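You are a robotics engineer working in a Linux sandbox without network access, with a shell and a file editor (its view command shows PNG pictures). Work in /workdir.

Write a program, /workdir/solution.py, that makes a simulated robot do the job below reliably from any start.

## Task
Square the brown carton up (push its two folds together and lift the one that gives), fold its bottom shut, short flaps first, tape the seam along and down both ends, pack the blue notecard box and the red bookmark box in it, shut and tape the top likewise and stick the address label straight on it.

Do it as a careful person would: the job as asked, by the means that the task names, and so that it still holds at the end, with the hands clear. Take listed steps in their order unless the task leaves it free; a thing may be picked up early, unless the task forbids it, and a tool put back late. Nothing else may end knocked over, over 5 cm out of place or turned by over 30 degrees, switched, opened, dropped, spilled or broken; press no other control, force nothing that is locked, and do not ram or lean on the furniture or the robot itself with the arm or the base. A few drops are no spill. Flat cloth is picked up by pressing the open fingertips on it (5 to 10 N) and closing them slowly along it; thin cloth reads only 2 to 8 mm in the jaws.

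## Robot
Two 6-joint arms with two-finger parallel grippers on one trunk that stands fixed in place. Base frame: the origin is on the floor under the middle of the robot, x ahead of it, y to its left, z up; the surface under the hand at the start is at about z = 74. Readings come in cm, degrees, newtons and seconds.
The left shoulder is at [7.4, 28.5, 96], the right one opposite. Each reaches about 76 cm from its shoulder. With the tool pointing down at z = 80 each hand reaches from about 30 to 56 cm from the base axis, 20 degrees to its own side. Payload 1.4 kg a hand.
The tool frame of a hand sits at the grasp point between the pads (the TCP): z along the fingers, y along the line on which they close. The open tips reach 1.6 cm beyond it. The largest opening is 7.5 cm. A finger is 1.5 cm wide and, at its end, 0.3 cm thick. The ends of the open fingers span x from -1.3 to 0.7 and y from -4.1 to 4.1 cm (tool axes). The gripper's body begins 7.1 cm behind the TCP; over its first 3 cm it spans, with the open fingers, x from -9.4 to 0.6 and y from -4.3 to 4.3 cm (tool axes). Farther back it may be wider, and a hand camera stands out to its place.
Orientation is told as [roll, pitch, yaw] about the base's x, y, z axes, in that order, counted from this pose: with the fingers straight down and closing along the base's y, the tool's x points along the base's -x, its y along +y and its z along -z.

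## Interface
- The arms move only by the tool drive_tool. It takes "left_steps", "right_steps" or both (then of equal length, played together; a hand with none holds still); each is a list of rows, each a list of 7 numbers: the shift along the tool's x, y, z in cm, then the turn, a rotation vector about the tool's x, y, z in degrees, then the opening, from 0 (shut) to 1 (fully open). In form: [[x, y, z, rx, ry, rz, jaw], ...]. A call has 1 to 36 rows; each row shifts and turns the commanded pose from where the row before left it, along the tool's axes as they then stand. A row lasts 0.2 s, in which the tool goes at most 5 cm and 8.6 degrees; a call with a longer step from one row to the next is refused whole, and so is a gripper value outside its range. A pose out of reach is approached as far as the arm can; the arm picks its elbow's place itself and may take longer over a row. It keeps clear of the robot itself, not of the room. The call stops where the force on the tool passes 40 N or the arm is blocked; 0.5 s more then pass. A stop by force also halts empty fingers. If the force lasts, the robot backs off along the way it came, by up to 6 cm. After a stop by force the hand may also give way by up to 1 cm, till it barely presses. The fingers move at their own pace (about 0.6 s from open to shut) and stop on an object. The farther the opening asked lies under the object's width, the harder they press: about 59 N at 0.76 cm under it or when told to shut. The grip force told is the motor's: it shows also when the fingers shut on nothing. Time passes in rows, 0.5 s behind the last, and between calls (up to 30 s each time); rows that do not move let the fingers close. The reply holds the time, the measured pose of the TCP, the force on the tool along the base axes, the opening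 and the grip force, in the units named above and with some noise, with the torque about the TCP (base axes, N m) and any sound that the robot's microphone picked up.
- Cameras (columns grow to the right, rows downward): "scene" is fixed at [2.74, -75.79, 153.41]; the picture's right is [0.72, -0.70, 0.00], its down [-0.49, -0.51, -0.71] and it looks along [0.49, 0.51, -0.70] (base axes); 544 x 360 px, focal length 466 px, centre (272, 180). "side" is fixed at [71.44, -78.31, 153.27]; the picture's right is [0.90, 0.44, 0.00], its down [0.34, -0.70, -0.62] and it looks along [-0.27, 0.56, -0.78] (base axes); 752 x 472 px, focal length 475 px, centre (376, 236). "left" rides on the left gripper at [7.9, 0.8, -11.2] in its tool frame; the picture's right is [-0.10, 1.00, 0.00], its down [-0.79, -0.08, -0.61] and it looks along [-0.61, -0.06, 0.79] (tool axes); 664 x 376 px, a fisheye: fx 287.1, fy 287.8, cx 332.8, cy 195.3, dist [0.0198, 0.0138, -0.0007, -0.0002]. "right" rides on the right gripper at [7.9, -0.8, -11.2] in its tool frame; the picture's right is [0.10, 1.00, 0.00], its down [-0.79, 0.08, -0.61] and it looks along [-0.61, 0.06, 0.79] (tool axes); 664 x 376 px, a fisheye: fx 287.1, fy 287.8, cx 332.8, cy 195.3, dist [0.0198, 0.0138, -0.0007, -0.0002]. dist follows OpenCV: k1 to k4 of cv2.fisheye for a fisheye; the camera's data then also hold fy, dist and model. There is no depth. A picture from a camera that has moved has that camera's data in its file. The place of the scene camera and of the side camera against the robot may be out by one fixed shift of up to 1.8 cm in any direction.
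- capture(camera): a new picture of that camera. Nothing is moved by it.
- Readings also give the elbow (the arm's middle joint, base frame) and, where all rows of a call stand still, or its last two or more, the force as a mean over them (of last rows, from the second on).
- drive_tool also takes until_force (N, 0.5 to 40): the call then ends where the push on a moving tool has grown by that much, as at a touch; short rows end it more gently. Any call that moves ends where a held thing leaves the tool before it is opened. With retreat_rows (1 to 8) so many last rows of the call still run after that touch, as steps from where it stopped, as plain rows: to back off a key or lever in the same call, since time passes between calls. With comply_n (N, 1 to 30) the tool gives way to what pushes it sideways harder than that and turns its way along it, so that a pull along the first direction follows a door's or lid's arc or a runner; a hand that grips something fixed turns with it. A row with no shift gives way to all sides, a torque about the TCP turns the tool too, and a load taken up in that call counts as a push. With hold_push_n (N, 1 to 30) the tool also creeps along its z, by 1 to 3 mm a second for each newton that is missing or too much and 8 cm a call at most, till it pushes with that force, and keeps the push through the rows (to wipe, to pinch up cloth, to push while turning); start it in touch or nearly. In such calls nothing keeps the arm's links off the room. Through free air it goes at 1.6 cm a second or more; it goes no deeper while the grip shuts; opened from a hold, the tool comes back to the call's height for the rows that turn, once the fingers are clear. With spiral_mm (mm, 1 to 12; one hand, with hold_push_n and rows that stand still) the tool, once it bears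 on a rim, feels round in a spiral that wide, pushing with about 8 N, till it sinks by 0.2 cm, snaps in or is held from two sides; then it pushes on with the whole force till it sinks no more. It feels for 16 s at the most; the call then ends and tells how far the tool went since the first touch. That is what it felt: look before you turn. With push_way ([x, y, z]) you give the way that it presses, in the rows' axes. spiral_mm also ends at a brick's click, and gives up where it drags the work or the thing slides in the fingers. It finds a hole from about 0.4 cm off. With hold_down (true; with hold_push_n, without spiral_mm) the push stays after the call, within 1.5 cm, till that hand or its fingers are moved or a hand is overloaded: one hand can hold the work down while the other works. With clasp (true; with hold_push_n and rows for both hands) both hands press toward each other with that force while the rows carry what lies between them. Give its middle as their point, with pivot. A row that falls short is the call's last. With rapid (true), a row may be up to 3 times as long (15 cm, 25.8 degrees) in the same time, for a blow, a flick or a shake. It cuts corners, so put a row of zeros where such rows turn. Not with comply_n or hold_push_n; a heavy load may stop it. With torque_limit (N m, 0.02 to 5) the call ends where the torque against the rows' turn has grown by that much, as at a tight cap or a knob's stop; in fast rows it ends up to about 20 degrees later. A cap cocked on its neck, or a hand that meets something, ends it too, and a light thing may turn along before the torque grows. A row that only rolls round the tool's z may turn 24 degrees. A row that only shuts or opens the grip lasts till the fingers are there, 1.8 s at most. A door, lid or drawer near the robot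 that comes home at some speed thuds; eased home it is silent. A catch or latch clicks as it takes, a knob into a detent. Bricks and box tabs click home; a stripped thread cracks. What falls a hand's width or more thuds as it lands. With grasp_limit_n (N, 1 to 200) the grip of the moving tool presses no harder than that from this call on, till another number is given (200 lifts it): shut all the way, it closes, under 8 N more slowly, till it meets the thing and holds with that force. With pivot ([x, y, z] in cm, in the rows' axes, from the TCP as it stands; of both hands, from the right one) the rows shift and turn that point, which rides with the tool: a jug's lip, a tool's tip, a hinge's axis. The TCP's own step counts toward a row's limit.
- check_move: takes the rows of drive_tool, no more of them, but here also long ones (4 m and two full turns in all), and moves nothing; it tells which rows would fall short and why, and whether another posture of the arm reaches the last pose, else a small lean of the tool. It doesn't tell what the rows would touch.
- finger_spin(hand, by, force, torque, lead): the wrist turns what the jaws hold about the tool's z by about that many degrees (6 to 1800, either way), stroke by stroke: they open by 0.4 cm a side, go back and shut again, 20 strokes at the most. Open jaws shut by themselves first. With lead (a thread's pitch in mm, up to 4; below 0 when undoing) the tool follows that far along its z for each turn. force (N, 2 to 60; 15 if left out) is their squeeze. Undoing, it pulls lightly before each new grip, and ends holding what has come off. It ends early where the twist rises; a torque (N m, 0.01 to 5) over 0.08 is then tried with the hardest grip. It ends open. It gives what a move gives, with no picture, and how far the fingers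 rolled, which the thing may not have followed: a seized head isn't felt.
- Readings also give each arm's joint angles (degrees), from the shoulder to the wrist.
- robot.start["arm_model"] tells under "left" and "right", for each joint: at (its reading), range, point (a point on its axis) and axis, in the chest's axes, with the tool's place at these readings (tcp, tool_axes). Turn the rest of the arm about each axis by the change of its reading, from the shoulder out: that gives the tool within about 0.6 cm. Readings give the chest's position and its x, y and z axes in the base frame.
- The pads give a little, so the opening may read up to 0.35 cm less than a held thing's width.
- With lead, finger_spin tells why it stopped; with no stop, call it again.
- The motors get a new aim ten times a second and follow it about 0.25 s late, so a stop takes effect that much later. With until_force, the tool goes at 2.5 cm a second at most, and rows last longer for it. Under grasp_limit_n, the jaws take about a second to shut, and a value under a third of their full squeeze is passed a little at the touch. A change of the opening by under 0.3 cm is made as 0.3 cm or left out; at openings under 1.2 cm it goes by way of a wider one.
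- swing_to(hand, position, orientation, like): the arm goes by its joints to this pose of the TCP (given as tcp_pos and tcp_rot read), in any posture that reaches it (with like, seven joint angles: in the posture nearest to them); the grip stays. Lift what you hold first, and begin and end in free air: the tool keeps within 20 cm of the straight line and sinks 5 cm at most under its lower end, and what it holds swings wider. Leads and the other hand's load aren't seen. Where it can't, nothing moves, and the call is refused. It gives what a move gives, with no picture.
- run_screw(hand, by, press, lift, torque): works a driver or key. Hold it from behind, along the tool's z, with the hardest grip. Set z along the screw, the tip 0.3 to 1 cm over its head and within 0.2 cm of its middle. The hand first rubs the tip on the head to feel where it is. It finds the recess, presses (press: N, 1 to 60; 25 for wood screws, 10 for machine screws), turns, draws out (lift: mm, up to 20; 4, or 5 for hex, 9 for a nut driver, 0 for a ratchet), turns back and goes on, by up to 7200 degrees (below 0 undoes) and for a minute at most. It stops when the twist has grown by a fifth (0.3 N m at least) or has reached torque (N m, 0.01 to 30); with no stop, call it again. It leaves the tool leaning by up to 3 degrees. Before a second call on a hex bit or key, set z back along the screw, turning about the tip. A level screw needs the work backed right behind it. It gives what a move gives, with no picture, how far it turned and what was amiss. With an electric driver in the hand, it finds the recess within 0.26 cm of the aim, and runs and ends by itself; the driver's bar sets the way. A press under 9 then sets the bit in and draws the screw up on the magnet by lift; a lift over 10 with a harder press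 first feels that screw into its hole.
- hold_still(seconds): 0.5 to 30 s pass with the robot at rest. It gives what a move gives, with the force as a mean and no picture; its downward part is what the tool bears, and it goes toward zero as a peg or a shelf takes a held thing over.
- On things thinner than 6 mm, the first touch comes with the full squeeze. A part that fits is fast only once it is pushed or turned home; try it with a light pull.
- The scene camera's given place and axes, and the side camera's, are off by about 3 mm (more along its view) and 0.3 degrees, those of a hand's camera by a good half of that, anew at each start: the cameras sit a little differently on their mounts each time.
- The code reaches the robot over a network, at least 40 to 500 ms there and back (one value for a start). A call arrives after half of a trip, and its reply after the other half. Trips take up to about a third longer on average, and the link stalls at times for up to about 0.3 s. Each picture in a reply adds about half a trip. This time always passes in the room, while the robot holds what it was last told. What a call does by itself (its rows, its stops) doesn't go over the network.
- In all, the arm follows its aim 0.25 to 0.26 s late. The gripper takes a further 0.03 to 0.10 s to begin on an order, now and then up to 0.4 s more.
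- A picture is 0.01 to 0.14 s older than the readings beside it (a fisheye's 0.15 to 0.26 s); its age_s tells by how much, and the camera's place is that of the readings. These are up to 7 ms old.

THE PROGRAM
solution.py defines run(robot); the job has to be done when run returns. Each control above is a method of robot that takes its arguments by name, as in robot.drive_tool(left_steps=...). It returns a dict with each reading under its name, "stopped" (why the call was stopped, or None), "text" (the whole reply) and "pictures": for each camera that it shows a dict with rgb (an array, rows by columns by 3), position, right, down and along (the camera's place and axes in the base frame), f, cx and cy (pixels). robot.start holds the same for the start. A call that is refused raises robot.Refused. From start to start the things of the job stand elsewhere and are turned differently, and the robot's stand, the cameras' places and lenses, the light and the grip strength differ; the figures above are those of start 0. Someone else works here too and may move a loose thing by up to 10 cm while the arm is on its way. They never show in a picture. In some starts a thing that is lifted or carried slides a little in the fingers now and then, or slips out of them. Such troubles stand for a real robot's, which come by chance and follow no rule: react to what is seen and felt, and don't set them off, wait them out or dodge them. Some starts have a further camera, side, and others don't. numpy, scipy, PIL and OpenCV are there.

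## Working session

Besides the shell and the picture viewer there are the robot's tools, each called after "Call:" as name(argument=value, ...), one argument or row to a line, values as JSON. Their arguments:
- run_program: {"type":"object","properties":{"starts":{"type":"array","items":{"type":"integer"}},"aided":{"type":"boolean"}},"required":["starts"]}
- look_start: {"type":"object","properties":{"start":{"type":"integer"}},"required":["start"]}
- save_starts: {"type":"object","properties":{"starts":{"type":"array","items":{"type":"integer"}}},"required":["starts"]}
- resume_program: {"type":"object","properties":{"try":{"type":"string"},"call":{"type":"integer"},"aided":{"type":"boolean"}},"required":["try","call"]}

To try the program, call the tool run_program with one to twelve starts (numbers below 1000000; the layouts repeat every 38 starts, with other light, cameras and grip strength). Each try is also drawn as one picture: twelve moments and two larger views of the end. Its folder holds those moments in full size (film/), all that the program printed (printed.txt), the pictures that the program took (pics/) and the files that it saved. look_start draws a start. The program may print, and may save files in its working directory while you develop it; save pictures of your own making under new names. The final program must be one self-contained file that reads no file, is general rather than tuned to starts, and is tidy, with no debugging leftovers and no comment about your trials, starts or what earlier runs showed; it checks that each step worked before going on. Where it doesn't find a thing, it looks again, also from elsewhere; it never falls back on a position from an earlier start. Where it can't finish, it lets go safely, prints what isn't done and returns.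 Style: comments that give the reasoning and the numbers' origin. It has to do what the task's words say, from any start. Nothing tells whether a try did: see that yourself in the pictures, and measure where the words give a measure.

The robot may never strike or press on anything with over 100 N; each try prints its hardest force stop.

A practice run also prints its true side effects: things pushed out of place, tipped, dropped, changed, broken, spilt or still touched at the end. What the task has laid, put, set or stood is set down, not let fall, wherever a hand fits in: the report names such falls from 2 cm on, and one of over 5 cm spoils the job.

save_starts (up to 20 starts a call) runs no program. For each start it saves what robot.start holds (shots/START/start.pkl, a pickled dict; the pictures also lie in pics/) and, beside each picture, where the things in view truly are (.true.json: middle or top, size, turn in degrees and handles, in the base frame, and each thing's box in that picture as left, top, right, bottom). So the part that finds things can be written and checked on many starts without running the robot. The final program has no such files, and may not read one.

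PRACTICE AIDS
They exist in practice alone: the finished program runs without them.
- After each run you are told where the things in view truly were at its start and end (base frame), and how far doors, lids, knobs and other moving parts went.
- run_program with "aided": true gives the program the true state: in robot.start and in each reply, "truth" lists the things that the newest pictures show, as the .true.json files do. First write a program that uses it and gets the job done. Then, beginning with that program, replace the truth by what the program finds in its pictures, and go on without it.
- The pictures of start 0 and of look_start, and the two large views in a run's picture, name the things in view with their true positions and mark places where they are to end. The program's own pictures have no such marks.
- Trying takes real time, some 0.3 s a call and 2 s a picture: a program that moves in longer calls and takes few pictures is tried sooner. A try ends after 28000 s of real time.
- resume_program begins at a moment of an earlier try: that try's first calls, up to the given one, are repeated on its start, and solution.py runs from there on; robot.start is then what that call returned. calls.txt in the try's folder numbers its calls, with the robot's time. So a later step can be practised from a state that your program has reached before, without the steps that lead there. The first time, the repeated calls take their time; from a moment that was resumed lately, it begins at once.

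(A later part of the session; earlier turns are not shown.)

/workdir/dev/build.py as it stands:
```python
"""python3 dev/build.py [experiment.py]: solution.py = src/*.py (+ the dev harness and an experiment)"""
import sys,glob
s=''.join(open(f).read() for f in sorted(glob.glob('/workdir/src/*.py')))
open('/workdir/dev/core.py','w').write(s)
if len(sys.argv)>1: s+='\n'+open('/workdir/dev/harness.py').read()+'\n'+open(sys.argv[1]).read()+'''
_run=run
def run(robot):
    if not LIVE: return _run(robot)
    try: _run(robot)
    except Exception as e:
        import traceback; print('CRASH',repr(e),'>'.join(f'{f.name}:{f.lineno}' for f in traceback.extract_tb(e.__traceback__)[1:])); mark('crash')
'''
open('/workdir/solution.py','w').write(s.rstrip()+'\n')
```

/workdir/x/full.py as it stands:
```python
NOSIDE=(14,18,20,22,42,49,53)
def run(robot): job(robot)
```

```bash
cat /tmp/bash_jobs.1000/8e872f475c22/stdout | sed 's/> #.*//' | cut -c1-220
```

```text
3 ok 373c 41s close the@44,-19,130=2.1#8/17s
5 ok 360c 41s close the@42,-13,130=2.0#7/23s
6 ok 365c 41s close the@41,-8,135=2.1#8/22s
9 ok 376c 44s close the@41,-8,135=2.1#8/25s
10 ok 361c 42s close the@42,-13,130=1.9#7/23s 
11 ok 362c 40s close the@42,-13,130=1.9#7/23s
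12 ok 359c 45s close the@46,-11,130=0.6#7/13s close the@47,-10,135=2.2#8/18s
14 ok 365c 38s close the@42,-13,130=1.9#7/23s
15 ok 363c 38s close the@41,-8,135=2.1#8/23s
16 ok 376c 38s close the@43,-21,127=1.8#8/17s
18 ok 362c 41s close the@42,-13,130=1.9#7/22s 
19 ok 362c 40s close the@42,-13,130=1.9#7/23s
20 ok 381c 36s close the@42,-13,130=1.9#7/21s
21 ok 354c 42s close the@46,-11,130=0.6#7/12s close the@47,-10,135=2.2#8/17s
22 ok 366c 27s 
23 ok 365c 40s close the@42,-13,130=1.9#7/23s
24 ok 378c 44s close the@46,-11,130=0.6#7/12s close the@46,-20,127=1.4#0/18s
25 ok 373c 43s close the@46,-11,130=0.6#7/12s close the@46,-20,127=1.4#0/14s 
28 ok 372c 22s 
29 ok 395c 34s drag the =0.9/0s square th=0.8/0s raise the@38,-22,97=0.6#2/1s
30 ok 373c 37s close the@42,-13,130=1.9#7/23s
31 ok 370c 46s close the@46,-11,130=0.6#7/13s close the@47,-10,135=2.2#8/17s
32 ok 369c 28s bring_fla@39,-18,100=1.4#5/3s bring_fla@39,-18,100=1.4#5/2s close the@45,-12,130=-0.3#1/4s pack the @38,-4,91=1.4#0/0s close the@46,-18,130=1.4#8/4s
33 ok 359c 42s close the@42,-13,130=1.9#7/22s
34 ok 363c 46s close the@42,-13,130=1.9#7/23s
35 ok 363c 45s close the@42,-13,130=1.9#7/23s 
```

```bash
cd /workdir && printf 'NOSIDE=(23,25,27,30,34,36)\ndef run(robot): job(robot)\n' > x/full.py && python3 dev/build.py x/full.py && cat lg | head -30
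```

```text
#!/bin/bash
# lg [run[:start]...]: logs, without the sounds
[ -z "$1" ] && set -- $(ls /workdir/runs | tail -1 | cut -d_ -f1)
for r in "$@"; do s=${r#*:}; [ "$s" = "$r" ] && s='*'; for d in /workdir/runs/$(printf %03d $((10#${r%:*})))_start$s; do echo "--- $(basename $d)"
sed -E 's/dz-?0.00 //; s/ th90//; s/np.float64//g; s/ [BT]:-?0,-?0,-?0,-?0//g; s/ B:90,90,90,90//; s/-0\.0([] ,])/0\1/g; s/0\.0([] ])/0\1/g; s/ gun true-believed/ g/; s/([0-9])\.([] ])/\1\2/g; s/ cpu=[0-9]+//; s/^== ([0-9]+) [a-z_]+: call ([0-9]+) t=.*/=\1@\2/; s/  +/ /g' $d/log.txt | cut -c1-200 | awk '/HEARD (rip|snap)/{next} /^=[0-9]/{h=h" "$0;next} {if(h)print h;h="";print} END{if(h)print h}'; done; done
```

Call:
run_program(
  starts=[23,24,25,26,27,28,30,31,34,35,36,37],
  aided=true,
)

```text
start 23: the program ran to its end; ended at 1263 s after 589 calls; force stops 0; side effects: none; picture: runs/100_start23/film.png
truly, at the start (base frame, cm): brown carton middle [47.5, -18.6, 74.2], turned -57.0 degrees; blue notecard box middle [46.9, 20.9, 75.6], turned 62.0 degrees; brown carton inside top [44.0, -20.9, 81.6], turned -57.0 degrees; red bookmark box middle [35.7, 16.0, 75.3], turned -8.0 degrees; address label middle [58.8, 11.6, 81.5], turned -108.0 degrees; brown carton left bottom flap middle [38.9, -20.3, 74.8], turned to 0.0 degrees (shut 90.0, open 0.0); brown carton front bottom flap middle [40.4, -23.2, 74.2], turned to 0.0 degrees (shut 90.0, open 0.0); brown carton left wall middle [45.7, -15.9, 74.8], turned to 2.0 degrees (shut 90.0, open 0.0); teal stream sample card middle [50.1, 68.2, 75.7], turned -89.0 degrees; brown carton back bottom flap middle [48.3, -35.4, 75.1], turned to 0.0 degrees (shut 90.0, open 0.0); brown carton left top flap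 middle [52.6, -11.4, 74.8], turned to 0.0 degrees (shut 90.0, open 0.0); brown carton front top flap middle [54.7, -13.9, 74.2], turned to 0.0 degrees (shut 90.0, open 0.0); brown carton back wall middle [55.4, -30.7, 75.1], turned to 178.0 degrees (shut 90.0, open 0.0); brown carton right bottom flap middle [50.4, -37.9, 74.4], turned to -0.0 degrees (shut 90.0, open 0.0); pink blossom sample card middle [50.1, 76.0, 75.7], turned -90.0 degrees; brown carton back top flap middle [62.6, -26.1, 75.1], turned to 0.0 degrees (shut 90.0, open 0.0)
truly, at the end (base frame, cm): brown carton middle [49.3, -12.0, 79.0], turned -50.0 degrees; blue notecard box middle [41.1, -19.8, 76.3], turned 41.0 degrees; brown carton inside top [43.6, -16.7, 74.8], turned -50.0 degrees; red bookmark box middle [46.3, -15.1, 76.0], turned 41.0 degrees; address label middle [41.0, -19.0, 84.0], turned -140.0 degrees; brown carton back wall middle [38.1, -21.8, 79.0], turned to 91.7 degrees (shut 90.0, open 0.0); brown carton back top flap middle [41.0, -19.4, 83.8], turned to 90.2 degrees (shut 90.0, open 0.0); brown carton left top flap middle [39.3, -11.5, 83.4], turned to 89.9 degrees (shut 90.0, open 0.0); brown carton right top flap middle [48.1, -22.3, 83.4], turned to 89.9 degrees (shut 90.0, open 0.0); brown carton back bottom flap middle [41.0, -19.4, 74.2], turned to 90.0 degrees (shut 90.0, open 0.0); brown carton left wall middle [36.8, -8.7, 79.0], turned to 88.3 degrees (shut 90.0, open 0.0); brown carton right wall middle [50.6, -25.1, 79.0], turned to 88.3 degrees (shut 90.0, open 0.0); brown carton front top flap middle [46.4, -14.3, 83.8], turned to 90.2 degrees (shut 90.0, open 0.0); red tape gun middle [49.6, -52.4, 76.9], turned 10.0 degrees; brown carton left bottom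 flap middle [39.3, -11.5, 74.5], turned to 89.7 degrees (shut 90.0, open 0.0); brown carton right bottom flap middle [48.1, -22.3, 74.5], turned to 89.7 degrees (shut 90.0, open 0.0)
truly, parts that move: brown carton left bottom flap turns from 90 (shut) to 0 (open) degrees: 0 at the start, -18.8 to 144 on the way, 89.7 at the end; brown carton front bottom flap turns from 90 (shut) to 0 (open) degrees: 0 at the start, -0.7 to 90.3 on the way, 90 at the end; brown carton left wall turns from 90 (shut) to 0 (open) degrees: 2 at the start, 2 to 101.4 on the way, 88.3 at the end; brown carton back bottom flap turns from 90 (shut) to 0 (open) degrees: 0 at the start, -28.3 to 90.3 on the way, 90 at the end; brown carton left top flap turns from 90 (shut) to 0 (open) degrees: 0 at the start, -18.5 to 140.8 on the way, 89.9 at the end; brown carton front top flap turns from 90 (shut) to 0 (open) degrees: 0 at the start, -15.3 to 90.3 on the way, 90.2 at the end; brown carton back wall turns from 90 (shut) to 0 (open) degrees: 178 at the start, 78.6 to 178 on the way, 91.7 at the end; brown carton right bottom flap turns from 90 (shut) to 0 (open) degrees: -0 at the start, -0.5 to 144.5 on the way, 89.7 at the end

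start 24: the program ran to its end; ended at 1015 s after 439 calls; force stops 0; side effects: none; picture: runs/100_start24/film.png
truly, at the start (base frame, cm): brown carton middle [52.9, -19.2, 74.2], turned -117.0 degrees; blue notecard box middle [45.2, 3.4, 75.6], turned -96.0 degrees; brown carton inside top [49.1, -17.2, 81.6], turned -117.0 degrees; red bookmark box middle [50.1, 14.2, 75.3], turned -59.0 degrees; address label middle [63.3, 8.1, 81.5], turned -117.0 degrees; brown carton back bottom flap middle [38.7, -28.2, 75.1], turned to 0.0 degrees (shut 90.0, open 0.0); brown carton front bottom flap middle [45.3, -15.3, 74.2], turned to 0.0 degrees (shut 90.0, open 0.0); brown carton left bottom flap middle [47.2, -12.5, 74.8], turned to 0.0 degrees (shut 90.0, open 0.0); brown carton right bottom flap middle [37.5, -31.2, 74.4], turned to -0.0 degrees (shut 90.0, open 0.0); brown carton back wall middle [46.3, -32.0, 75.1], turned to 178.0 degrees (shut 90.0, open 0.0); brown carton left wall middle [54.4, -16.3, 74.8], turned to 2.0 degrees (shut 90.0, open 0.0); brown carton right wall middle [44.8, -35.0, 74.4], turned to 2.0 degrees (shut 90.0, open 0.0); brown carton back top flap middle [53.8, -35.9, 75.1], turned to 0.0 degrees (shut 90.0, open 0.0); brown carton front top flap middle [60.4, -23.0, 74.2], turned to 0.0 degrees (shut 90.0, open 0.0); brown carton left top flap middle [61.6, -20.0, 74.8], turned to 0.0 degrees (shut 90.0, open 0.0); brown carton right top flap middle [52.0, -38.7, 74.4], turned to -0.0 degrees (shut 90.0, open 0.0)
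truly, at the end (base frame, cm): brown carton middle [37.5, 5.8, 84.5], turned -149.0 degrees; blue notecard box middle [42.6, 24.6, 75.6], turned -50.0 degrees; brown carton inside top [41.6, 13.2, 86.1], turned -149.0 degrees; red bookmark box middle [51.6, 18.5, 75.3], turned -60.0 degrees; address label middle [63.3, 8.1, 81.5], turned -117.0 degrees; brown carton right bottom flap middle [40.3, 12.6, 93.3], turned to 89.9 degrees (shut 90.0, open 0.0); brown carton front bottom flap middle [38.2, 11.8, 85.3], turned to 90.3 degrees (shut 90.0, open 0.0); brown carton back bottom flap middle [44.3, 15.5, 87.5], turned to 90.3 degrees (shut 90.0, open 0.0); brown carton left bottom flap middle [42.6, 14.0, 79.5], turned to 89.9 degrees (shut 90.0, open 0.0); brown carton right wall middle [41.8, 8.4, 96.9], turned to 87.3 degrees (shut 90.0, open 0.0); red tape gun middle [48.5, -58.0, 76.9], turned 31.0 degrees; brown carton back wall middle [49.9, 13.2, 88.3], turned to 92.7 degrees (shut 90.0, open 0.0)
truly, parts that move: brown carton back bottom flap turns from 90 (shut) to 0 (open) degrees: 0 at the start, -13.7 to 90.3 on the way, 90.3 at the end; brown carton front bottom flap turns from 90 (shut) to 0 (open) degrees: 0 at the start, -0.5 to 90.3 on the way, 90.3 at the end; brown carton left bottom flap turns from 90 (shut) to 0 (open) degrees: 0 at the start, -18.2 to 142.3 on the way, 89.9 at the end; brown carton right bottom flap turns from 90 (shut) to 0 (open) degrees: -0 at the start, -1.1 to 147.2 on the way, 89.9 at the end; brown carton back wall turns from 90 (shut) to 0 (open) degrees: 178 at the start, 79.2 to 178 on the way, 92.7 at the end; brown carton left wall turns from 90 (shut) to 0 (open) degrees: 2 at the start, 2 to 100.8 on the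 way, 87.3 at the end; brown carton right wall turns from 90 (shut) to 0 (open) degrees: 2 at the start, 2 to 100.8 on the way, 87.3 at the end; brown carton back top flap turns from 90 (shut) to 0 (open) degrees: 0 at the start, -0.7 to 7.1 on the way, 1.4 at the end

start 25: the program ran to its end; ended at 1466 s after 644 calls; force stops 1, the hardest at 162 N; side effects: none; picture: runs/100_start25/film.png
truly, at the start (base frame, cm): brown carton middle [51.7, -23.9, 74.2], turned -73.0 degrees; blue notecard box middle [42.7, -3.3, 75.6], turned 128.0 degrees; brown carton inside top [47.7, -25.1, 81.6], turned -73.0 degrees; red bookmark box middle [42.5, 15.9, 75.3], turned 171.0 degrees; address label middle [56.7, 7.4, 81.5], turned -66.0 degrees; brown carton left bottom flap middle [43.0, -23.1, 74.8], turned to 0.0 degrees (shut 90.0, open 0.0); brown carton front bottom flap middle [43.6, -26.4, 74.2], turned to 0.0 degrees (shut 90.0, open 0.0); brown carton left wall middle [50.8, -20.8, 74.8], turned to 2.0 degrees (shut 90.0, open 0.0); teal stream sample card middle [55.1, 63.2, 75.7], turned -89.0 degrees; brown carton back bottom flap middle [47.7, -40.3, 75.1], turned to 0.0 degrees (shut 90.0, open 0.0); brown carton left top flap middle [58.6, -18.5, 74.8], turned to 0.0 degrees (shut 90.0, open 0.0); brown carton front top flap middle [59.9, -21.5, 74.2], turned to 0.0 degrees (shut 90.0, open 0.0); brown carton back wall middle [55.9, -37.8, 75.1], turned to 178.0 degrees (shut 90.0, open 0.0); pink blossom sample card middle [55.1, 71.0, 75.7], turned -90.0 degrees
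truly, at the end (base frame, cm): brown carton middle [51.5, -5.3, 79.0], turned -46.0 degrees; blue notecard box middle [44.1, -13.7, 76.3], turned -133.0 degrees; brown carton inside top [46.2, -10.4, 74.8], turned -46.0 degrees; red bookmark box middle [47.9, -8.4, 76.0], turned 48.0 degrees; address label middle [43.4, -12.7, 84.0], turned -135.0 degrees; brown carton back wall middle [41.1, -15.9, 79.0], turned to 91.6 degrees (shut 90.0, open 0.0); brown carton back top flap middle [43.8, -13.3, 83.8], turned to 90.3 degrees (shut 90.0, open 0.0)
truly, parts that move: brown carton left bottom flap turns from 90 (shut) to 0 (open) degrees: 0 at the start, -17.9 to 141.8 on the way, 89.7 at the end; brown carton front bottom flap turns from 90 (shut) to 0 (open) degrees: 0 at the start, -0.9 to 90.3 on the way, 90 at the end; brown carton left wall turns from 90 (shut) to 0 (open) degrees: 2 at the start, 2 to 102.1 on the way, 88.4 at the end; brown carton back bottom flap turns from 90 (shut) to 0 (open) degrees: 0 at the start, -15.3 to 90.3 on the way, 90 at the end; brown carton left top flap turns from 90 (shut) to 0 (open) degrees: 0 at the start, -8.5 to 143.1 on the way, 89.9 at the end; brown carton front top flap turns from 90 (shut) to 0 (open) degrees: 0 at the start, -12.7 to 90.3 on the way, 90.2 at the end; brown carton back wall turns from 90 (shut) to 0 (open) degrees: 178 at the start, 77.9 to 178 on the way, 91.6 at the end; brown carton back top flap turns from 90 (shut) to 0 (open) degrees: 0 at the start, -0.4 to 90.3 on the way, 90.3 at the end

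start 26: the program ran to its end; ended at 1265 s after 630 calls; force stops 0; side effects: none; picture: runs/100_start26/film.png
truly, at the start (base frame, cm): brown carton middle [48.3, -15.7, 74.2], turned -94.0 degrees; blue notecard box middle [32.1, -2.0, 75.6], turned 36.0 degrees; brown carton inside top [44.1, -15.4, 81.6], turned -94.0 degrees; red bookmark box middle [40.2, 14.5, 75.3], turned -97.0 degrees; address label middle [53.7, 8.6, 81.5], turned -75.0 degrees; brown carton back bottom flap middle [38.8, -29.6, 75.1], turned to 0.0 degrees (shut 90.0, open 0.0); brown carton front bottom flap middle [39.8, -15.1, 74.2], turned to 0.0 degrees (shut 90.0, open 0.0); brown carton right bottom flap middle [38.9, -32.8, 74.4], turned to -0.0 degrees (shut 90.0, open 0.0); brown carton left bottom flap middle [40.4, -11.9, 74.8], turned to 0.0 degrees (shut 90.0, open 0.0); brown carton back wall middle [47.3, -30.2, 75.1], turned to 178.0 degrees (shut 90.0, open 0.0); brown carton right wall middle [47.0, -33.4, 74.4], turned to 2.0 degrees (shut 90.0, open 0.0); brown carton left wall middle [48.5, -12.4, 74.8], turned to 2.0 degrees (shut 90.0, open 0.0); brown carton back top flap middle [55.7, -30.7, 75.1], turned to 0.0 degrees (shut 90.0, open 0.0); teal stream sample card middle [45.1, 68.2, 75.7], turned -89.0 degrees; brown carton right top flap middle [55.1, -34.0, 74.4], turned to -0.0 degrees (shut 90.0, open 0.0); brown carton front top flap middle [56.7, -16.3, 74.2], turned to 0.0 degrees (shut 90.0, open 0.0)
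truly, at the end (base frame, cm): brown carton middle [48.1, -12.0, 79.0], turned -49.0 degrees; address label middle [40.3, -19.7, 84.0], turned -136.0 degrees; brown carton back wall middle [37.1, -22.1, 79.0], turned to 91.8 degrees (shut 90.0, open 0.0); brown carton back top flap middle [39.9, -19.7, 83.8], turned to 90.3 degrees (shut 90.0, open 0.0); brown carton left top flap middle [38.1, -11.7, 83.4], turned to 90.0 degrees (shut 90.0, open 0.0); brown carton right top flap middle [47.1, -22.4, 83.4], turned to 90.0 degrees (shut 90.0, open 0.0); brown carton back bottom flap middle [39.9, -19.7, 74.2], turned to 90.0 degrees (shut 90.0, open 0.0); red tape gun middle [44.3, -52.8, 76.9], turned 9.0 degrees; brown carton left wall middle [35.6, -9.0, 79.0], turned to 88.2 degrees (shut 90.0, open 0.0); brown carton right wall middle [49.6, -25.1, 79.0], turned to 88.2 degrees (shut 90.0, open 0.0); brown carton front top flap middle [45.3, -14.4, 83.8], turned to 90.2 degrees (shut 90.0, open 0.0)
truly, parts that move: brown carton back bottom flap turns from 90 (shut) to 0 (open) degrees: 0 at the start, -28.8 to 90.3 on the way, 90 at the end; brown carton front bottom flap turns from 90 (shut) to 0 (open) degrees: 0 at the start, -1.1 to 90.3 on the way, 90 at the end; brown carton right bottom flap turns from 90 (shut) to 0 (open) degrees: -0 at the start, -0.4 to 145.6 on the way, 89.7 at the end; brown carton left bottom flap turns from 90 (shut) to 0 (open) degrees: 0 at the start, -18 to 141.8 on the way, 89.7 at the end; brown carton back wall turns from 90 (shut) to 0 (open) degrees: 178 at the start, 78.9 to 178 on the way, 91.8 at the end; brown carton right wall turns from 90 (shut) to 0 (open) degrees: 2 at the start, 2 to 101.1 on the way, 88.2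 at the end; brown carton left wall turns from 90 (shut) to 0 (open) degrees: 2 at the start, 2 to 101.1 on the way, 88.2 at the end; brown carton back top flap turns from 90 (shut) to 0 (open) degrees: 0 at the start, -1 to 90.3 on the way, 90.3 at the end

start 27: the program ran to its end; ended at 1388 s after 638 calls; force stops 0; side effects: none; picture: runs/100_start27/film.png
truly, at the start (base frame, cm): brown carton middle [41.6, -19.8, 74.2], turned -90.0 degrees; blue notecard box middle [30.9, -3.9, 75.6], turned 110.0 degrees; brown carton inside top [37.4, -19.8, 81.6], turned -90.0 degrees; red bookmark box middle [41.9, 10.7, 75.3], turned 179.0 degrees; address label middle [51.7, 4.0, 81.5], turned -90.0 degrees; brown carton back bottom flap middle [33.1, -34.2, 75.1], turned to 0.0 degrees (shut 90.0, open 0.0); brown carton front bottom flap middle [33.1, -19.8, 74.2], turned to 0.0 degrees (shut 90.0, open 0.0); brown carton left bottom flap middle [33.5, -16.5, 74.8], turned to 0.0 degrees (shut 90.0, open 0.0); brown carton back wall middle [41.6, -34.2, 75.1], turned to 178.0 degrees (shut 90.0, open 0.0); brown carton left wall middle [41.6, -16.5, 74.8], turned to 2.0 degrees (shut 90.0, open 0.0); brown carton back top flap middle [50.1, -34.2, 75.1], turned to 0.0 degrees (shut 90.0, open 0.0); brown carton front top flap middle [50.1, -19.8, 74.2], turned to 0.0 degrees (shut 90.0, open 0.0); brown carton left top flap middle [49.7, -16.5, 74.8], turned to 0.0 degrees (shut 90.0, open 0.0); teal stream sample card middle [45.1, 63.2, 75.7], turned -89.0 degrees; pink blossom sample card middle [45.1, 71.0, 75.7], turned -90.0 degrees; red tape gun middle [44.5, -57.6, 76.9], turned 10.0 degrees
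truly, at the end (base frame, cm): brown carton middle [49.7, -9.9, 79.0], turned -46.0 degrees; blue notecard box middle [42.2, -18.0, 76.3], turned -139.0 degrees; brown carton inside top [44.4, -15.1, 74.8], turned -46.0 degrees; red bookmark box middle [47.0, -13.2, 76.0], turned 45.0 degrees; address label middle [41.5, -17.5, 84.0], turned -135.0 degrees; brown carton back wall middle [39.2, -20.4, 79.0], turned to 91.4 degrees (shut 90.0, open 0.0); brown carton back top flap middle [41.9, -17.9, 83.8], turned to 90.2 degrees (shut 90.0, open 0.0); brown carton left top flap middle [39.7, -10.1, 83.4], turned to 89.9 degrees (shut 90.0, open 0.0); brown carton back bottom flap middle [41.9, -17.9, 74.2], turned to 90.0 degrees (shut 90.0, open 0.0); red tape gun middle [44.5, -57.8, 76.9], turned 9.0 degrees; brown carton right top flap middle [49.3, -20.3, 83.4], turned to 89.9 degrees (shut 90.0, open 0.0); brown carton left wall middle [37.1, -7.5, 79.0], turned to 88.6 degrees (shut 90.0, open 0.0); teal stream sample card middle [45.1, 63.2, 75.7], turned -89.0 degrees; brown carton front top flap middle [47.1, -12.5, 83.8], turned to 90.2 degrees (shut 90.0, open 0.0); brown carton right wall middle [51.9, -22.9, 79.0], turned to 88.6 degrees (shut 90.0, open 0.0); brown carton left bottom flap middle [39.7, -10.1, 74.5], turned to 89.7 degrees (shut 90.0, open 0.0)
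truly, parts that move: brown carton back bottom flap turns from 90 (shut) to 0 (open) degrees: 0 at the start, -23.3 to 90.3 on the way, 90 at the end; brown carton front bottom flap turns from 90 (shut) to 0 (open) degrees: 0 at the start, -0.7 to 90.3 on the way, 90 at the end; brown carton left bottom flap turns from 90 (shut) to 0 (open) degrees: 0 at the start, -18.1 to 141.5 on the way, 89.7 at the end; brown carton back wall turns from 90 (shut) to 0 (open) degrees: 178 at the start, 78.6 to 178 on the way, 91.4 at the end; brown carton left wall turns from 90 (shut) to 0 (open) degrees: 2 at the start, 2 to 101.4 on the way, 88.6 at the end; brown carton back top flap turns from 90 (shut) to 0 (open) degrees: 0 at the start, 0 to 90.3 on the way, 90.2 at the end; brown carton front top flap turns from 90 (shut) to 0 (open) degrees: 0 at the start, -14.5 to 90.3 on the way, 90.2 at the end; brown carton left top flap turns from 90 (shut) to 0 (open) degrees: 0 at the start, -18.3 to 143.3 on the way, 89.9 at the end

start 28: the program ran to its end; ended at 1371 s after 643 calls; force stops 0; side effects: none; picture: runs/100_start28/film.png
truly, at the start (base frame, cm): brown carton middle [41.6, -24.8, 74.2], turned -90.0 degrees; blue notecard box middle [37.0, -6.1, 75.6], turned 62.0 degrees; brown carton inside top [37.4, -24.8, 81.6], turned -90.0 degrees; red bookmark box middle [31.9, 11.7, 75.3], turned -59.0 degrees; address label middle [51.7, -1.0, 81.5], turned -90.0 degrees; brown carton left bottom flap middle [33.5, -21.5, 74.8], turned to 0.0 degrees (shut 90.0, open 0.0); brown carton front bottom flap middle [33.1, -24.8, 74.2], turned to 0.0 degrees (shut 90.0, open 0.0); brown carton left wall middle [41.6, -21.5, 74.8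], turned to 2.0 degrees (shut 90.0, open 0.0); brown carton back bottom flap middle [33.1, -39.2, 75.1], turned to 0.0 degrees (shut 90.0, open 0.0); brown carton back wall middle [41.6, -39.2, 75.1], turned to 178.0 degrees (shut 90.0, open 0.0); brown carton left top flap middle [49.7, -21.5, 74.8], turned to 0.0 degrees (shut 90.0, open 0.0); brown carton right bottom flap middle [33.5, -42.5, 74.4], turned to -0.0 degrees (shut 90.0, open 0.0); brown carton front top flap middle [50.1, -24.8, 74.2], turned to 0.0 degrees (shut 90.0, open 0.0); brown carton right wall middle [41.6, -42.5, 74.4], turned to 2.0 degrees (shut 90.0, open 0.0); brown carton back top flap middle [50.1, -39.2, 75.1], turned to 0.0 degrees (shut 90.0, open 0.0); label feeder middle [55.2, -1.0, 77.7], turned -90.0 degrees
truly, at the end (base frame, cm): brown carton middle [48.1, -14.0, 79.0], turned -50.0 degrees; address label middle [40.0, -21.1, 84.0], turned -138.0 degrees; brown carton back wall middle [37.0, -24.0, 79.0], turned to 91.6 degrees (shut 90.0, open 0.0); brown carton back top flap middle [39.8, -21.6, 83.8], turned to 90.2 degrees (shut 90.0, open 0.0); brown carton left top flap middle [38.1, -13.6, 83.4], turned to 89.9 degrees (shut 90.0, open 0.0); brown carton right top flap middle [47.0, -24.4, 83.4], turned to 89.9 degrees (shut 90.0, open 0.0); brown carton left wall middle [35.6, -10.9, 79.0], turned to 88.4 degrees (shut 90.0, open 0.0); brown carton front top flap middle [45.3, -16.4, 83.8], turned to 90.2 degrees (shut 90.0, open 0.0); brown carton right wall middle [49.5, -27.1, 79.0], turned to 88.4 degrees (shut 90.0, open 0.0); teal stream sample card middle [45.1, 58.2, 75.7], turned -89.0 degrees; red tape gun middle [44.7, -62.9, 76.9], turned 10.0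 degrees; pink blossom sample card middle [45.1, 66.0, 75.7], turned -90.0 degrees
truly, parts that move: brown carton left bottom flap turns from 90 (shut) to 0 (open) degrees: 0 at the start, -18.9 to 142.8 on the way, 89.7 at the end; brown carton front bottom flap turns from 90 (shut) to 0 (open) degrees: 0 at the start, -0.7 to 90.3 on the way, 90 at the end; brown carton left wall turns from 90 (shut) to 0 (open) degrees: 2 at the start, 2 to 100.9 on the way, 88.4 at the end; brown carton back bottom flap turns from 90 (shut) to 0 (open) degrees: 0 at the start, -29.8 to 90.3 on the way, 90 at the end; brown carton back wall turns from 90 (shut) to 0 (open) degrees: 178 at the start, 79.1 to 178 on the way, 91.6 at the end; brown carton left top flap turns from 90 (shut) to 0 (open) degrees: 0 at the start, -18.6 to 142.8 on the way, 89.9 at the end; brown carton right bottom flap turns from 90 (shut) to 0 (open) degrees: -0 at the start, -0.6 to 145.5 on the way, 89.7 at the end; brown carton front top flap turns from 90 (shut) to 0 (open) degrees: 0 at the start, -29.3 to 90.3 on the way, 90.2 at the end

start 30: the program ran to its end; ended at 1404 s after 637 calls; force stops 0; side effects: none; picture: runs/100_start30/film.png
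truly, at the start (base frame, cm): brown carton middle [47.2, -9.2, 74.2], turned -75.0 degrees; blue notecard box middle [57.8, 29.3, 75.6], turned 112.0 degrees; brown carton inside top [43.1, -10.3, 81.6], turned -75.0 degrees; red bookmark box middle [40.8, 15.4, 75.3], turned -58.0 degrees; address label middle [60.8, 10.5, 81.5], turned -53.0 degrees; brown carton left bottom flap middle [38.5, -8.1, 74.8], turned to 0.0 degrees (shut 90.0, open 0.0); brown carton front bottom flap middle [39.0, -11.3, 74.2], turned to 0.0 degrees (shut 90.0, open 0.0); brown carton left wall middle [46.4, -6.0, 74.8], turned to 2.0 degrees (shut 90.0, open 0.0); brown carton back bottom flap middle [42.6, -25.4, 75.1], turned to 0.0 degrees (shut 90.0, open 0.0); brown carton left top flap middle [54.2, -4.0, 74.8], turned to 0.0 degrees (shut 90.0, open 0.0); brown carton back wall middle [50.9, -23.2, 75.1], turned to 178.0 degrees (shut 90.0, open 0.0); brown carton front top flap middle [55.4, -7.0, 74.2], turned to 0.0 degrees (shut 90.0, open 0.0); brown carton back top flap middle [59.1, -21.1, 75.1], turned to 0.0 degrees (shut 90.0, open 0.0); label feeder middle [63.6, 12.6, 77.7], turned -53.0 degrees; red tape gun middle [49.5, -42.6, 76.9], turned 10.0 degrees
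truly, at the end (base frame, cm): brown carton middle [49.0, -12.7, 79.0], turned -49.0 degrees; blue notecard box middle [41.3, -20.5, 76.3], turned 39.0 degrees; brown carton inside top [43.4, -17.5, 74.8], turned -49.0 degrees; red bookmark box middle [46.5, -16.4, 76.0], turned -138.0 degrees; address label middle [40.1, -19.7, 84.0], turned -139.0 degrees; brown carton back wall middle [38.0, -22.7, 79.0], turned to 91.6 degrees (shut 90.0, open 0.0); brown carton back top flap middle [40.8, -20.3, 83.8], turned to 90.2 degrees (shut 90.0, open 0.0); brown carton left top flap middle [39.0, -12.3, 83.4], turned to 89.9 degrees (shut 90.0, open 0.0); brown carton right top flap middle [48.0, -23.1, 83.4], turned to 89.9 degrees (shut 90.0, open 0.0); brown carton back bottom flap middle [40.8, -20.3, 74.2], turned to 90.0 degrees (shut 90.0, open 0.0); red tape gun middle [49.4, -42.6, 76.9], turned 10.0 degrees; brown carton left wall middle [36.6, -9.6, 79.0], turned to 88.4 degrees (shut 90.0, open 0.0); brown carton right wall middle [50.4, -25.8, 79.0], turned to 88.4 degrees (shut 90.0, open 0.0); brown carton front top flap middle [46.2, -15.1, 83.8], turned to 90.2 degrees (shut 90.0, open 0.0); brown carton left bottom flap middle [39.0, -12.3, 74.5], turned to 89.7 degrees (shut 90.0, open 0.0)
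truly, parts that move: brown carton left bottom flap turns from 90 (shut) to 0 (open) degrees: 0 at the start, -17.9 to 144 on the way, 89.7 at the end; brown carton front bottom flap turns from 90 (shut) to 0 (open) degrees: 0 at the start, -0.8 to 90.3 on the way, 90 at the end; brown carton left wall turns from 90 (shut) to 0 (open) degrees: 2 at the start, 2 to 101.7 on the way, 88.4 at the end; brown carton back bottom flap turns from 90 (shut) to 0 (open) degrees: 0 at the start, -25.5 to 90.3 on the way, 90 at the end; brown carton left top flap turns from 90 (shut) to 0 (open) degrees: 0 at the start, -18.5 to 143.4 on the way, 89.9 at the end; brown carton back wall turns from 90 (shut) to 0 (open) degrees: 178 at the start, 78.3 to 178 on the way, 91.6 at the end; brown carton front top flap turns from 90 (shut) to 0 (open) degrees: 0 at the start, -15.2 to 90.3 on the way, 90.2 at the end; brown carton back top flap turns from 90 (shut) to 0 (open) degrees: 0 at the start, -0.4 to 90.3 on the way, 90.2 at the end

start 31: the program ran to its end; ended at 1466 s after 642 calls; force stops 0; side effects: none; picture: runs/100_start31/film.png
truly, at the start (base frame, cm): brown carton middle [44.6, -18.2, 74.2], turned -70.0 degrees; blue notecard box middle [56.3, 5.1, 75.6], turned 132.0 degrees; brown carton inside top [40.7, -19.6, 81.6], turned -70.0 degrees; red bookmark box middle [47.9, 22.4, 75.3], turned -119.0 degrees; address label middle [67.5, 1.8, 81.5], turned -74.0 degrees; brown carton left bottom flap middle [35.9, -17.8, 74.8], turned to 0.0 degrees (shut 90.0, open 0.0); brown carton front bottom flap middle [36.6, -21.0, 74.2], turned to 0.0 degrees (shut 90.0, open 0.0); brown carton left wall middle [43.5, -15.1, 74.8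], turned to 2.0 degrees (shut 90.0, open 0.0); brown carton left top flap middle [51.2, -12.3, 74.8], turned to 0.0 degrees (shut 90.0, open 0.0); brown carton back bottom flap middle [41.5, -34.7, 75.1], turned to 0.0 degrees (shut 90.0, open 0.0); brown carton front top flap middle [52.6, -15.3, 74.2], turned to 0.0 degrees (shut 90.0, open 0.0); brown carton back wall middle [49.5, -31.8, 75.1], turned to 178.0 degrees (shut 90.0, open 0.0); brown carton right wall middle [50.6, -34.9, 74.4], turned to 2.0 degrees (shut 90.0, open 0.0); brown carton back top flap middle [57.5, -28.9, 75.1], turned to 0.0 degrees (shut 90.0, open 0.0); label feeder middle [70.8, 2.7, 77.7], turned -74.0 degrees
truly, at the end (base frame, cm): brown carton middle [51.1, -5.0, 79.0], turned -44.0 degrees; address label middle [43.9, -12.8, 84.0], turned -133.0 degrees; brown carton back wall middle [41.2, -16.0, 79.0], turned to 91.6 degrees (shut 90.0, open 0.0); brown carton back top flap middle [43.7, -13.3, 83.8], turned to 90.2 degrees (shut 90.0, open 0.0); brown carton back bottom flap middle [43.7, -13.3, 74.2], turned to 90.0 degrees (shut 90.0, open 0.0); brown carton left top flap middle [41.2, -5.6, 83.4], turned to 89.9 degrees (shut 90.0, open 0.0)
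truly, parts that move: brown carton left bottom flap turns from 90 (shut) to 0 (open) degrees: 0 at the start, -18.4 to 142 on the way, 89.7 at the end; brown carton front bottom flap turns from 90 (shut) to 0 (open) degrees: 0 at the start, -0.8 to 90.3 on the way, 90 at the end; brown carton left wall turns from 90 (shut) to 0 (open) degrees: 2 at the start, 2 to 101.3 on the way, 88.4 at the end; brown carton left top flap turns from 90 (shut) to 0 (open) degrees: 0 at the start, -8.6 to 141.2 on the way, 89.9 at the end; brown carton back bottom flap turns from 90 (shut) to 0 (open) degrees: 0 at the start, -13 to 90.3 on the way, 90 at the end; brown carton front top flap turns from 90 (shut) to 0 (open) degrees: 0 at the start, -15.6 to 90.3 on the way, 90.2 at the end; brown carton back wall turns from 90 (shut) to 0 (open) degrees: 178 at the start, 78.7 to 178 on the way, 91.6 at the end; brown carton right wall turns from 90 (shut) to 0 (open) degrees: 2 at the start, 2 to 101.3 on the way, 88.4 at the end

start 34: the program ran to its end; ended at 1332 s after 607 calls; force stops 0; side effects: none; picture: runs/100_start34/film.png
truly, at the start (base frame, cm): brown carton middle [41.3, -13.0, 74.2], turned -77.0 degrees; blue notecard box middle [42.9, 22.3, 75.6], turned -25.0 degrees; brown carton inside top [37.2, -13.9, 81.6], turned -77.0 degrees; red bookmark box middle [35.3, 7.4, 75.3], turned 5.0 degrees; address label middle [52.4, 14.5, 81.5], turned -80.0 degrees; brown carton left bottom flap middle [32.7, -11.6, 74.8], turned to 0.0 degrees (shut 90.0, open 0.0); brown carton front bottom flap middle [33.0, -14.8, 74.2], turned to 0.0 degrees (shut 90.0, open 0.0); brown carton left wall middle [40.6, -9.8, 74.8], turned to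 2.0 degrees (shut 90.0, open 0.0); brown carton back bottom flap middle [36.2, -29.0, 75.1], turned to 0.0 degrees (shut 90.0, open 0.0); brown carton left top flap middle [48.5, -8.0, 74.8], turned to 0.0 degrees (shut 90.0, open 0.0); brown carton back wall middle [44.5, -27.1, 75.1], turned to 178.0 degrees (shut 90.0, open 0.0); brown carton front top flap middle [49.6, -11.1, 74.2], turned to 0.0 degrees (shut 90.0, open 0.0); brown carton right bottom flap middle [37.3, -32.1, 74.4], turned to -0.0 degrees (shut 90.0, open 0.0); brown carton right wall middle [45.2, -30.3, 74.4], turned to 2.0 degrees (shut 90.0, open 0.0); brown carton back top flap middle [52.8, -25.2, 75.1], turned to 0.0 degrees (shut 90.0, open 0.0); brown carton right top flap middle [53.1, -28.5, 74.4], turned to -0.0 degrees (shut 90.0, open 0.0)
truly, at the end (base frame, cm): brown carton middle [49.3, -12.6, 79.0], turned -49.0 degrees; blue notecard box middle [41.4, -20.1, 76.3], turned 40.0 degrees; brown carton inside top [43.7, -17.4, 74.8], turned -49.0 degrees; red bookmark box middle [46.8, -16.1, 76.0], turned -139.0 degrees; address label middle [40.9, -19.9, 84.0], turned -140.0 degrees; brown carton back wall middle [38.3, -22.6, 79.0], turned to 91.7 degrees (shut 90.0, open 0.0); brown carton back top flap middle [41.1, -20.2, 83.8], turned to 90.3 degrees (shut 90.0, open 0.0); brown carton right top flap middle [48.3, -22.9, 83.4], turned to 90.0 degrees (shut 90.0, open 0.0); brown carton left top flap middle [39.3, -12.2, 83.4], turned to 90.0 degrees (shut 90.0, open 0.0); brown carton back bottom flap middle [41.1, -20.2, 74.2], turned to 90.0 degrees (shut 90.0, open 0.0); brown carton left wall middle [36.9, -9.5, 79.0], turned to 88.3 degrees (shut 90.0, open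 0.0); brown carton right wall middle [50.8, -25.7, 79.0], turned to 88.3 degrees (shut 90.0, open 0.0); red tape gun middle [49.6, -52.5, 76.9], turned 11.0 degrees; brown carton front top flap middle [46.5, -15.0, 83.8], turned to 90.3 degrees (shut 90.0, open 0.0); brown carton left bottom flap middle [39.3, -12.2, 74.5], turned to 89.7 degrees (shut 90.0, open 0.0)
truly, parts that move: brown carton left bottom flap turns from 90 (shut) to 0 (open) degrees: 0 at the start, -18.1 to 132.3 on the way, 89.7 at the end; brown carton front bottom flap turns from 90 (shut) to 0 (open) degrees: 0 at the start, -2.3 to 90.3 on the way, 90 at the end; brown carton left wall turns from 90 (shut) to 0 (open) degrees: 2 at the start, 2 to 101.6 on the way, 88.3 at the end; brown carton back bottom flap turns from 90 (shut) to 0 (open) degrees: 0 at the start, -11.7 to 90.3 on the way, 90 at the end; brown carton left top flap turns from 90 (shut) to 0 (open) degrees: 0 at the start, -18.3 to 139.1 on the way, 90 at the end; brown carton back wall turns from 90 (shut) to 0 (open) degrees: 178 at the start, 78.4 to 178 on the way, 91.7 at the end; brown carton front top flap turns from 90 (shut) to 0 (open) degrees: 0 at the start, -15 to 90.3 on the way, 90.3 at the end; brown carton right bottom flap turns from 90 (shut) to 0 (open) degrees: -0 at the start, -0.9 to 145.7 on the way, 89.7 at the end

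start 35: the program ran to its end; ended at 1701 s after 873 calls; force stops 0; side effects: none; picture: runs/100_start35/film.png
truly, at the start (base frame, cm): blue notecard box middle [39.6, -0.6, 75.6], turned 44.0 degrees; brown carton inside top [46.0, -17.7, 81.6], turned -114.0 degrees; red bookmark box middle [40.4, 15.6, 75.3], turned -74.0 degrees; address label middle [54.9, 9.3, 81.5], turned -119.0 degrees; brown carton front bottom flap middle [42.1, -15.9, 74.2], turned to 0.0 degrees (shut 90.0, open 0.0); brown carton left bottom flap middle [43.8, -13.1, 74.8], turned to 0.0 degrees (shut 90.0, open 0.0); brown carton back bottom flap middle [36.1, -29.1, 75.1], turned to 0.0 degrees (shut 90.0, open 0.0); brown carton right bottom flap middle [35.1, -32.3, 74.4], turned to -0.0 degrees (shut 90.0, open 0.0); brown carton left wall middle [51.2, -16.5, 74.8], turned to 2.0 degrees (shut 90.0, open 0.0); brown carton back wall middle [43.8, -32.6, 75.1], turned to 178.0 degrees (shut 90.0, open 0.0); brown carton right wall middle [42.5, -35.6, 74.4], turned to 2.0 degrees (shut 90.0, open 0.0); brown carton left top flap middle [58.6, -19.8, 74.8], turned to 0.0 degrees (shut 90.0, open 0.0); brown carton front top flap middle [57.6, -23.0, 74.2], turned to 0.0 degrees (shut 90.0, open 0.0); brown carton back top flap middle [51.6, -36.2, 75.1], turned to 0.0 degrees (shut 90.0, open 0.0); label feeder middle [58.0, 7.6, 77.7], turned -119.0 degrees; brown carton right top flap middle [49.9, -39.0, 74.4], turned to -0.0 degrees (shut 90.0, open 0.0)
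truly, at the end (base frame, cm): brown carton middle [48.5, -12.4, 79.0], turned -49.0 degrees; address label middle [39.8, -19.8, 84.0], turned -139.0 degrees; brown carton back wall middle [37.5, -22.4, 79.0], turned to 91.7 degrees (shut 90.0, open 0.0); brown carton back top flap middle [40.3, -20.0, 83.8], turned to 90.3 degrees (shut 90.0, open 0.0); brown carton left top flap middle [38.5, -12.1, 83.4], turned to 90.0 degrees (shut 90.0, open 0.0); brown carton right top flap middle [47.5, -22.8, 83.4], turned to 90.0 degrees (shut 90.0, open 0.0); brown carton back bottom flap middle [40.3, -20.0, 74.2], turned to 90.0 degrees (shut 90.0, open 0.0); brown carton left wall middle [36.0, -9.4, 79.0], turned to 88.3 degrees (shut 90.0, open 0.0); brown carton right wall middle [50.0, -25.5, 79.0], turned to 88.3 degrees (shut 90.0, open 0.0); brown carton front top flap middle [45.7, -14.8, 83.8], turned to 90.3 degrees (shut 90.0, open 0.0)
truly, parts that move: brown carton front bottom flap turns from 90 (shut) to 0 (open) degrees: 0 at the start, -0.7 to 90.3 on the way, 90 at the end; brown carton left bottom flap turns from 90 (shut) to 0 (open) degrees: 0 at the start, -17.7 to 142.4 on the way, 89.7 at the end; brown carton back bottom flap turns from 90 (shut) to 0 (open) degrees: 0 at the start, -29.9 to 90.3 on the way, 90 at the end; brown carton right bottom flap turns from 90 (shut) to 0 (open) degrees: -0 at the start, -0.4 to 144.9 on the way, 89.7 at the end; brown carton left wall turns from 90 (shut) to 0 (open) degrees: 2 at the start, 2 to 101.5 on the way, 88.3 at the end; brown carton back wall turns from 90 (shut) to 0 (open) degrees: 178 at the start, 78.5 to 178 on the way, 91.7 at the end; brown carton right wall turns from 90 (shut)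 to 0 (open) degrees: 2 at the start, 2 to 101.5 on the way, 88.3 at the end; brown carton left top flap turns from 90 (shut) to 0 (open) degrees: 0 at the start, -17.9 to 141.7 on the way, 90 at the end

start 36: the program ran to its end; ended at 1629 s after 667 calls; force stops 0; side effects: none; picture: runs/100_start36/film.png
truly, at the start (base frame, cm): brown carton middle [43.4, -23.0, 74.2], turned -125.0 degrees; blue notecard box middle [35.3, -0.5, 75.6], turned -100.0 degrees; brown carton inside top [40.0, -20.6, 81.6], turned -125.0 degrees; red bookmark box middle [36.5, 14.8, 75.3], turned -111.0 degrees; address label middle [54.1, 6.8, 81.5], turned -63.0 degrees; brown carton front bottom flap middle [36.4, -18.1, 74.2], turned to 0.0 degrees (shut 90.0, open 0.0); brown carton back bottom flap middle [28.2, -30.1, 75.1], turned to 0.0 degrees (shut 90.0, open 0.0); brown carton left bottom flap middle [38.6, -15.7, 74.8], turned to 0.0 degrees (shut 90.0, open 0.0); brown carton right bottom flap middle [26.7, -33.0, 74.4], turned to -0.0 degrees (shut 90.0, open 0.0); brown carton back wall middle [35.2, -34.9, 75.1], turned to 178.0 degrees (shut 90.0, open 0.0); brown carton left wall middle [45.3, -20.3, 74.8], turned to 2.0 degrees (shut 90.0, open 0.0); teal stream sample card middle [45.1, 63.2, 75.7], turned -89.0 degrees; brown carton left top flap middle [52.0, -24.9, 74.8], turned to 0.0 degrees (shut 90.0, open 0.0); brown carton front top flap middle [50.5, -27.8, 74.2], turned to 0.0 degrees (shut 90.0, open 0.0); brown carton back top flap middle [42.2, -39.7, 75.1], turned to 0.0 degrees (shut 90.0, open 0.0); pink blossom sample card middle [45.1, 71.0, 75.7], turned -90.0 degrees
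truly, at the end (base frame, cm): brown carton middle [48.6, -12.6, 79.0], turned -49.0 degrees; blue notecard box middle [40.3, -20.9, 76.3], turned -136.0 degrees; brown carton inside top [42.9, -17.5, 74.8], turned -49.0 degrees; address label middle [40.2, -20.3, 84.0], turned -138.0 degrees; brown carton back wall middle [37.6, -22.6, 79.0], turned to 91.7 degrees (shut 90.0, open 0.0); brown carton back top flap middle [40.4, -20.2, 83.8], turned to 90.3 degrees (shut 90.0, open 0.0); brown carton left top flap middle [38.6, -12.2, 83.4], turned to 89.9 degrees (shut 90.0, open 0.0); brown carton right top flap middle [47.5, -23.0, 83.4], turned to 89.9 degrees (shut 90.0, open 0.0); brown carton back bottom flap middle [40.4, -20.2, 74.2], turned to 90.0 degrees (shut 90.0, open 0.0); brown carton left wall middle [36.1, -9.5, 79.0], turned to 88.3 degrees (shut 90.0, open 0.0); red tape gun middle [45.0, -57.8, 76.9], turned 10.0 degrees; brown carton right wall middle [50.0, -25.7, 79.0], turned to 88.3 degrees (shut 90.0, open 0.0); brown carton front top flap middle [45.8, -15.0, 83.8], turned to 90.2 degrees (shut 90.0, open 0.0); brown carton left bottom flap middle [38.6, -12.2, 74.5], turned to 89.7 degrees (shut 90.0, open 0.0); teal stream sample card middle [45.1, 63.2, 75.7], turned -89.0 degrees
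truly, parts that move: brown carton front bottom flap turns from 90 (shut) to 0 (open) degrees: 0 at the start, -0.4 to 90.3 on the way, 90 at the end; brown carton back bottom flap turns from 90 (shut) to 0 (open) degrees: 0 at the start, -29.8 to 90.3 on the way, 90 at the end; brown carton left bottom flap turns from 90 (shut) to 0 (open) degrees: 0 at the start, -18 to 143.7 on the way, 89.7 at the end; brown carton right bottom flap turns from 90 (shut) to 0 (open) degrees: -0 at the start, -1 to 144.7 on the way, 89.7 at the end; brown carton back wall turns from 90 (shut) to 0 (open) degrees: 178 at the start, 77.5 to 178 on the way, 91.7 at the end; brown carton left wall turns from 90 (shut) to 0 (open) degrees: 2 at the start, 2 to 102.5 on the way, 88.3 at the end; brown carton left top flap turns from 90 (shut) to 0 (open) degrees: 0 at the start, -18.3 to 136.3 on the way, 89.9 at the end; brown carton front top flap turns from 90 (shut) to 0 (open) degrees: 0 at the start, -29.2 to 90.3 on the way, 90.2 at the end

start 37: the program ran to its end; ended at 1530 s after 642 calls; force stops 1, the hardest at 55 N; side effects: none; picture: runs/100_start37/film.png
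truly, at the start (base frame, cm): brown carton middle [31.4, -11.2, 74.2], turned -74.0 degrees; blue notecard box middle [38.3, 11.3, 75.6], turned 95.0 degrees; brown carton inside top [27.4, -12.4, 81.6], turned -74.0 degrees; red bookmark box middle [29.6, 25.5, 75.3], turned 134.0 degrees; address label middle [52.0, 12.9, 81.5], turned -98.0 degrees; brown carton left wall middle [30.5, -8.0, 74.8], turned to 2.0 degrees (shut 90.0, open 0.0); brown carton left bottom flap middle [22.7, -10.3, 74.8], turned to 0.0 degrees (shut 90.0, open 0.0); brown carton left top flap middle [38.3, -5.8, 74.8], turned to 0.0 degrees (shut 90.0, open 0.0); brown carton front bottom flap middle [23.3, -13.6, 74.2], turned to 0.0 degrees (shut 90.0, open 0.0); brown carton front top flap middle [39.6, -8.8, 74.2], turned to 0.0 degrees (shut 90.0, open 0.0); brown carton back wall middle [35.5, -25.1, 75.1], turned to 178.0 degrees (shut 90.0, open 0.0); brown carton back bottom flap middle [27.3, -27.5, 75.1], turned to 0.0 degrees (shut 90.0, open 0.0); brown carton back top flap middle [43.7, -22.7, 75.1], turned to 0.0 degrees (shut 90.0, open 0.0); brown carton right wall middle [36.4, -28.2, 74.4], turned to 2.0 degrees (shut 90.0, open 0.0); brown carton right bottom flap middle [28.6, -30.5, 74.4], turned to -0.0 degrees (shut 90.0, open 0.0); label feeder middle [55.4, 12.4, 77.7], turned -98.0 degrees
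truly, at the end (base frame, cm): brown carton middle [49.8, -12.9, 79.0], turned -50.0 degrees; address label middle [41.9, -19.9, 84.0], turned -139.0 degrees; red tape gun middle [38.6, -47.7, 76.9], turned 10.0 degrees; brown carton back wall middle [38.7, -22.8, 79.0], turned to 91.7 degrees (shut 90.0, open 0.0); brown carton back top flap middle [41.6, -20.4, 83.8], turned to 90.2 degrees (shut 90.0, open 0.0); brown carton left top flap middle [39.8, -12.4, 83.4], turned to 89.9 degrees (shut 90.0, open 0.0); brown carton back bottom flap middle [41.6, -20.4, 74.2], turned to 90.0 degrees (shut 90.0, open 0.0); brown carton right top flap middle [48.7, -23.2, 83.4], turned to 89.9 degrees (shut 90.0, open 0.0); brown carton left wall middle [37.4, -9.7, 79.0], turned to 88.3 degrees (shut 90.0, open 0.0); brown carton right wall middle [51.2, -26.0, 79.0], turned to 88.3 degrees (shut 90.0, open 0.0); brown carton front top flap middle [47.0, -15.3, 83.8], turned to 90.2 degrees (shut 90.0, open 0.0)
truly, parts that move: brown carton left wall turns from 90 (shut) to 0 (open) degrees: 2 at the start, 2 to 102.5 on the way, 88.3 at the end; brown carton left bottom flap turns from 90 (shut) to 0 (open) degrees: 0 at the start, -18.1 to 142 on the way, 89.7 at the end; brown carton left top flap turns from 90 (shut) to 0 (open) degrees: 0 at the start, -18.4 to 140.9 on the way, 89.9 at the end; brown carton front bottom flap turns from 90 (shut) to 0 (open) degrees: 0 at the start, -0.5 to 90.3 on the way, 90 at the end; brown carton front top flap turns from 90 (shut) to 0 (open) degrees: 0 at the start, -15.3 to 90.3 on the way, 90.2 at the end; brown carton back wall turns from 90 (shut) to 0 (open) degrees: 178 at the start, 77.5 to 178 on the way, 91.7 at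 the end; brown carton back bottom flap turns from 90 (shut) to 0 (open) degrees: 0 at the start, -26.6 to 90.3 on the way, 90 at the end; brown carton back top flap turns from 90 (shut) to 0 (open) degrees: 0 at the start, -0.6 to 90.3 on the way, 90.2 at the end
```

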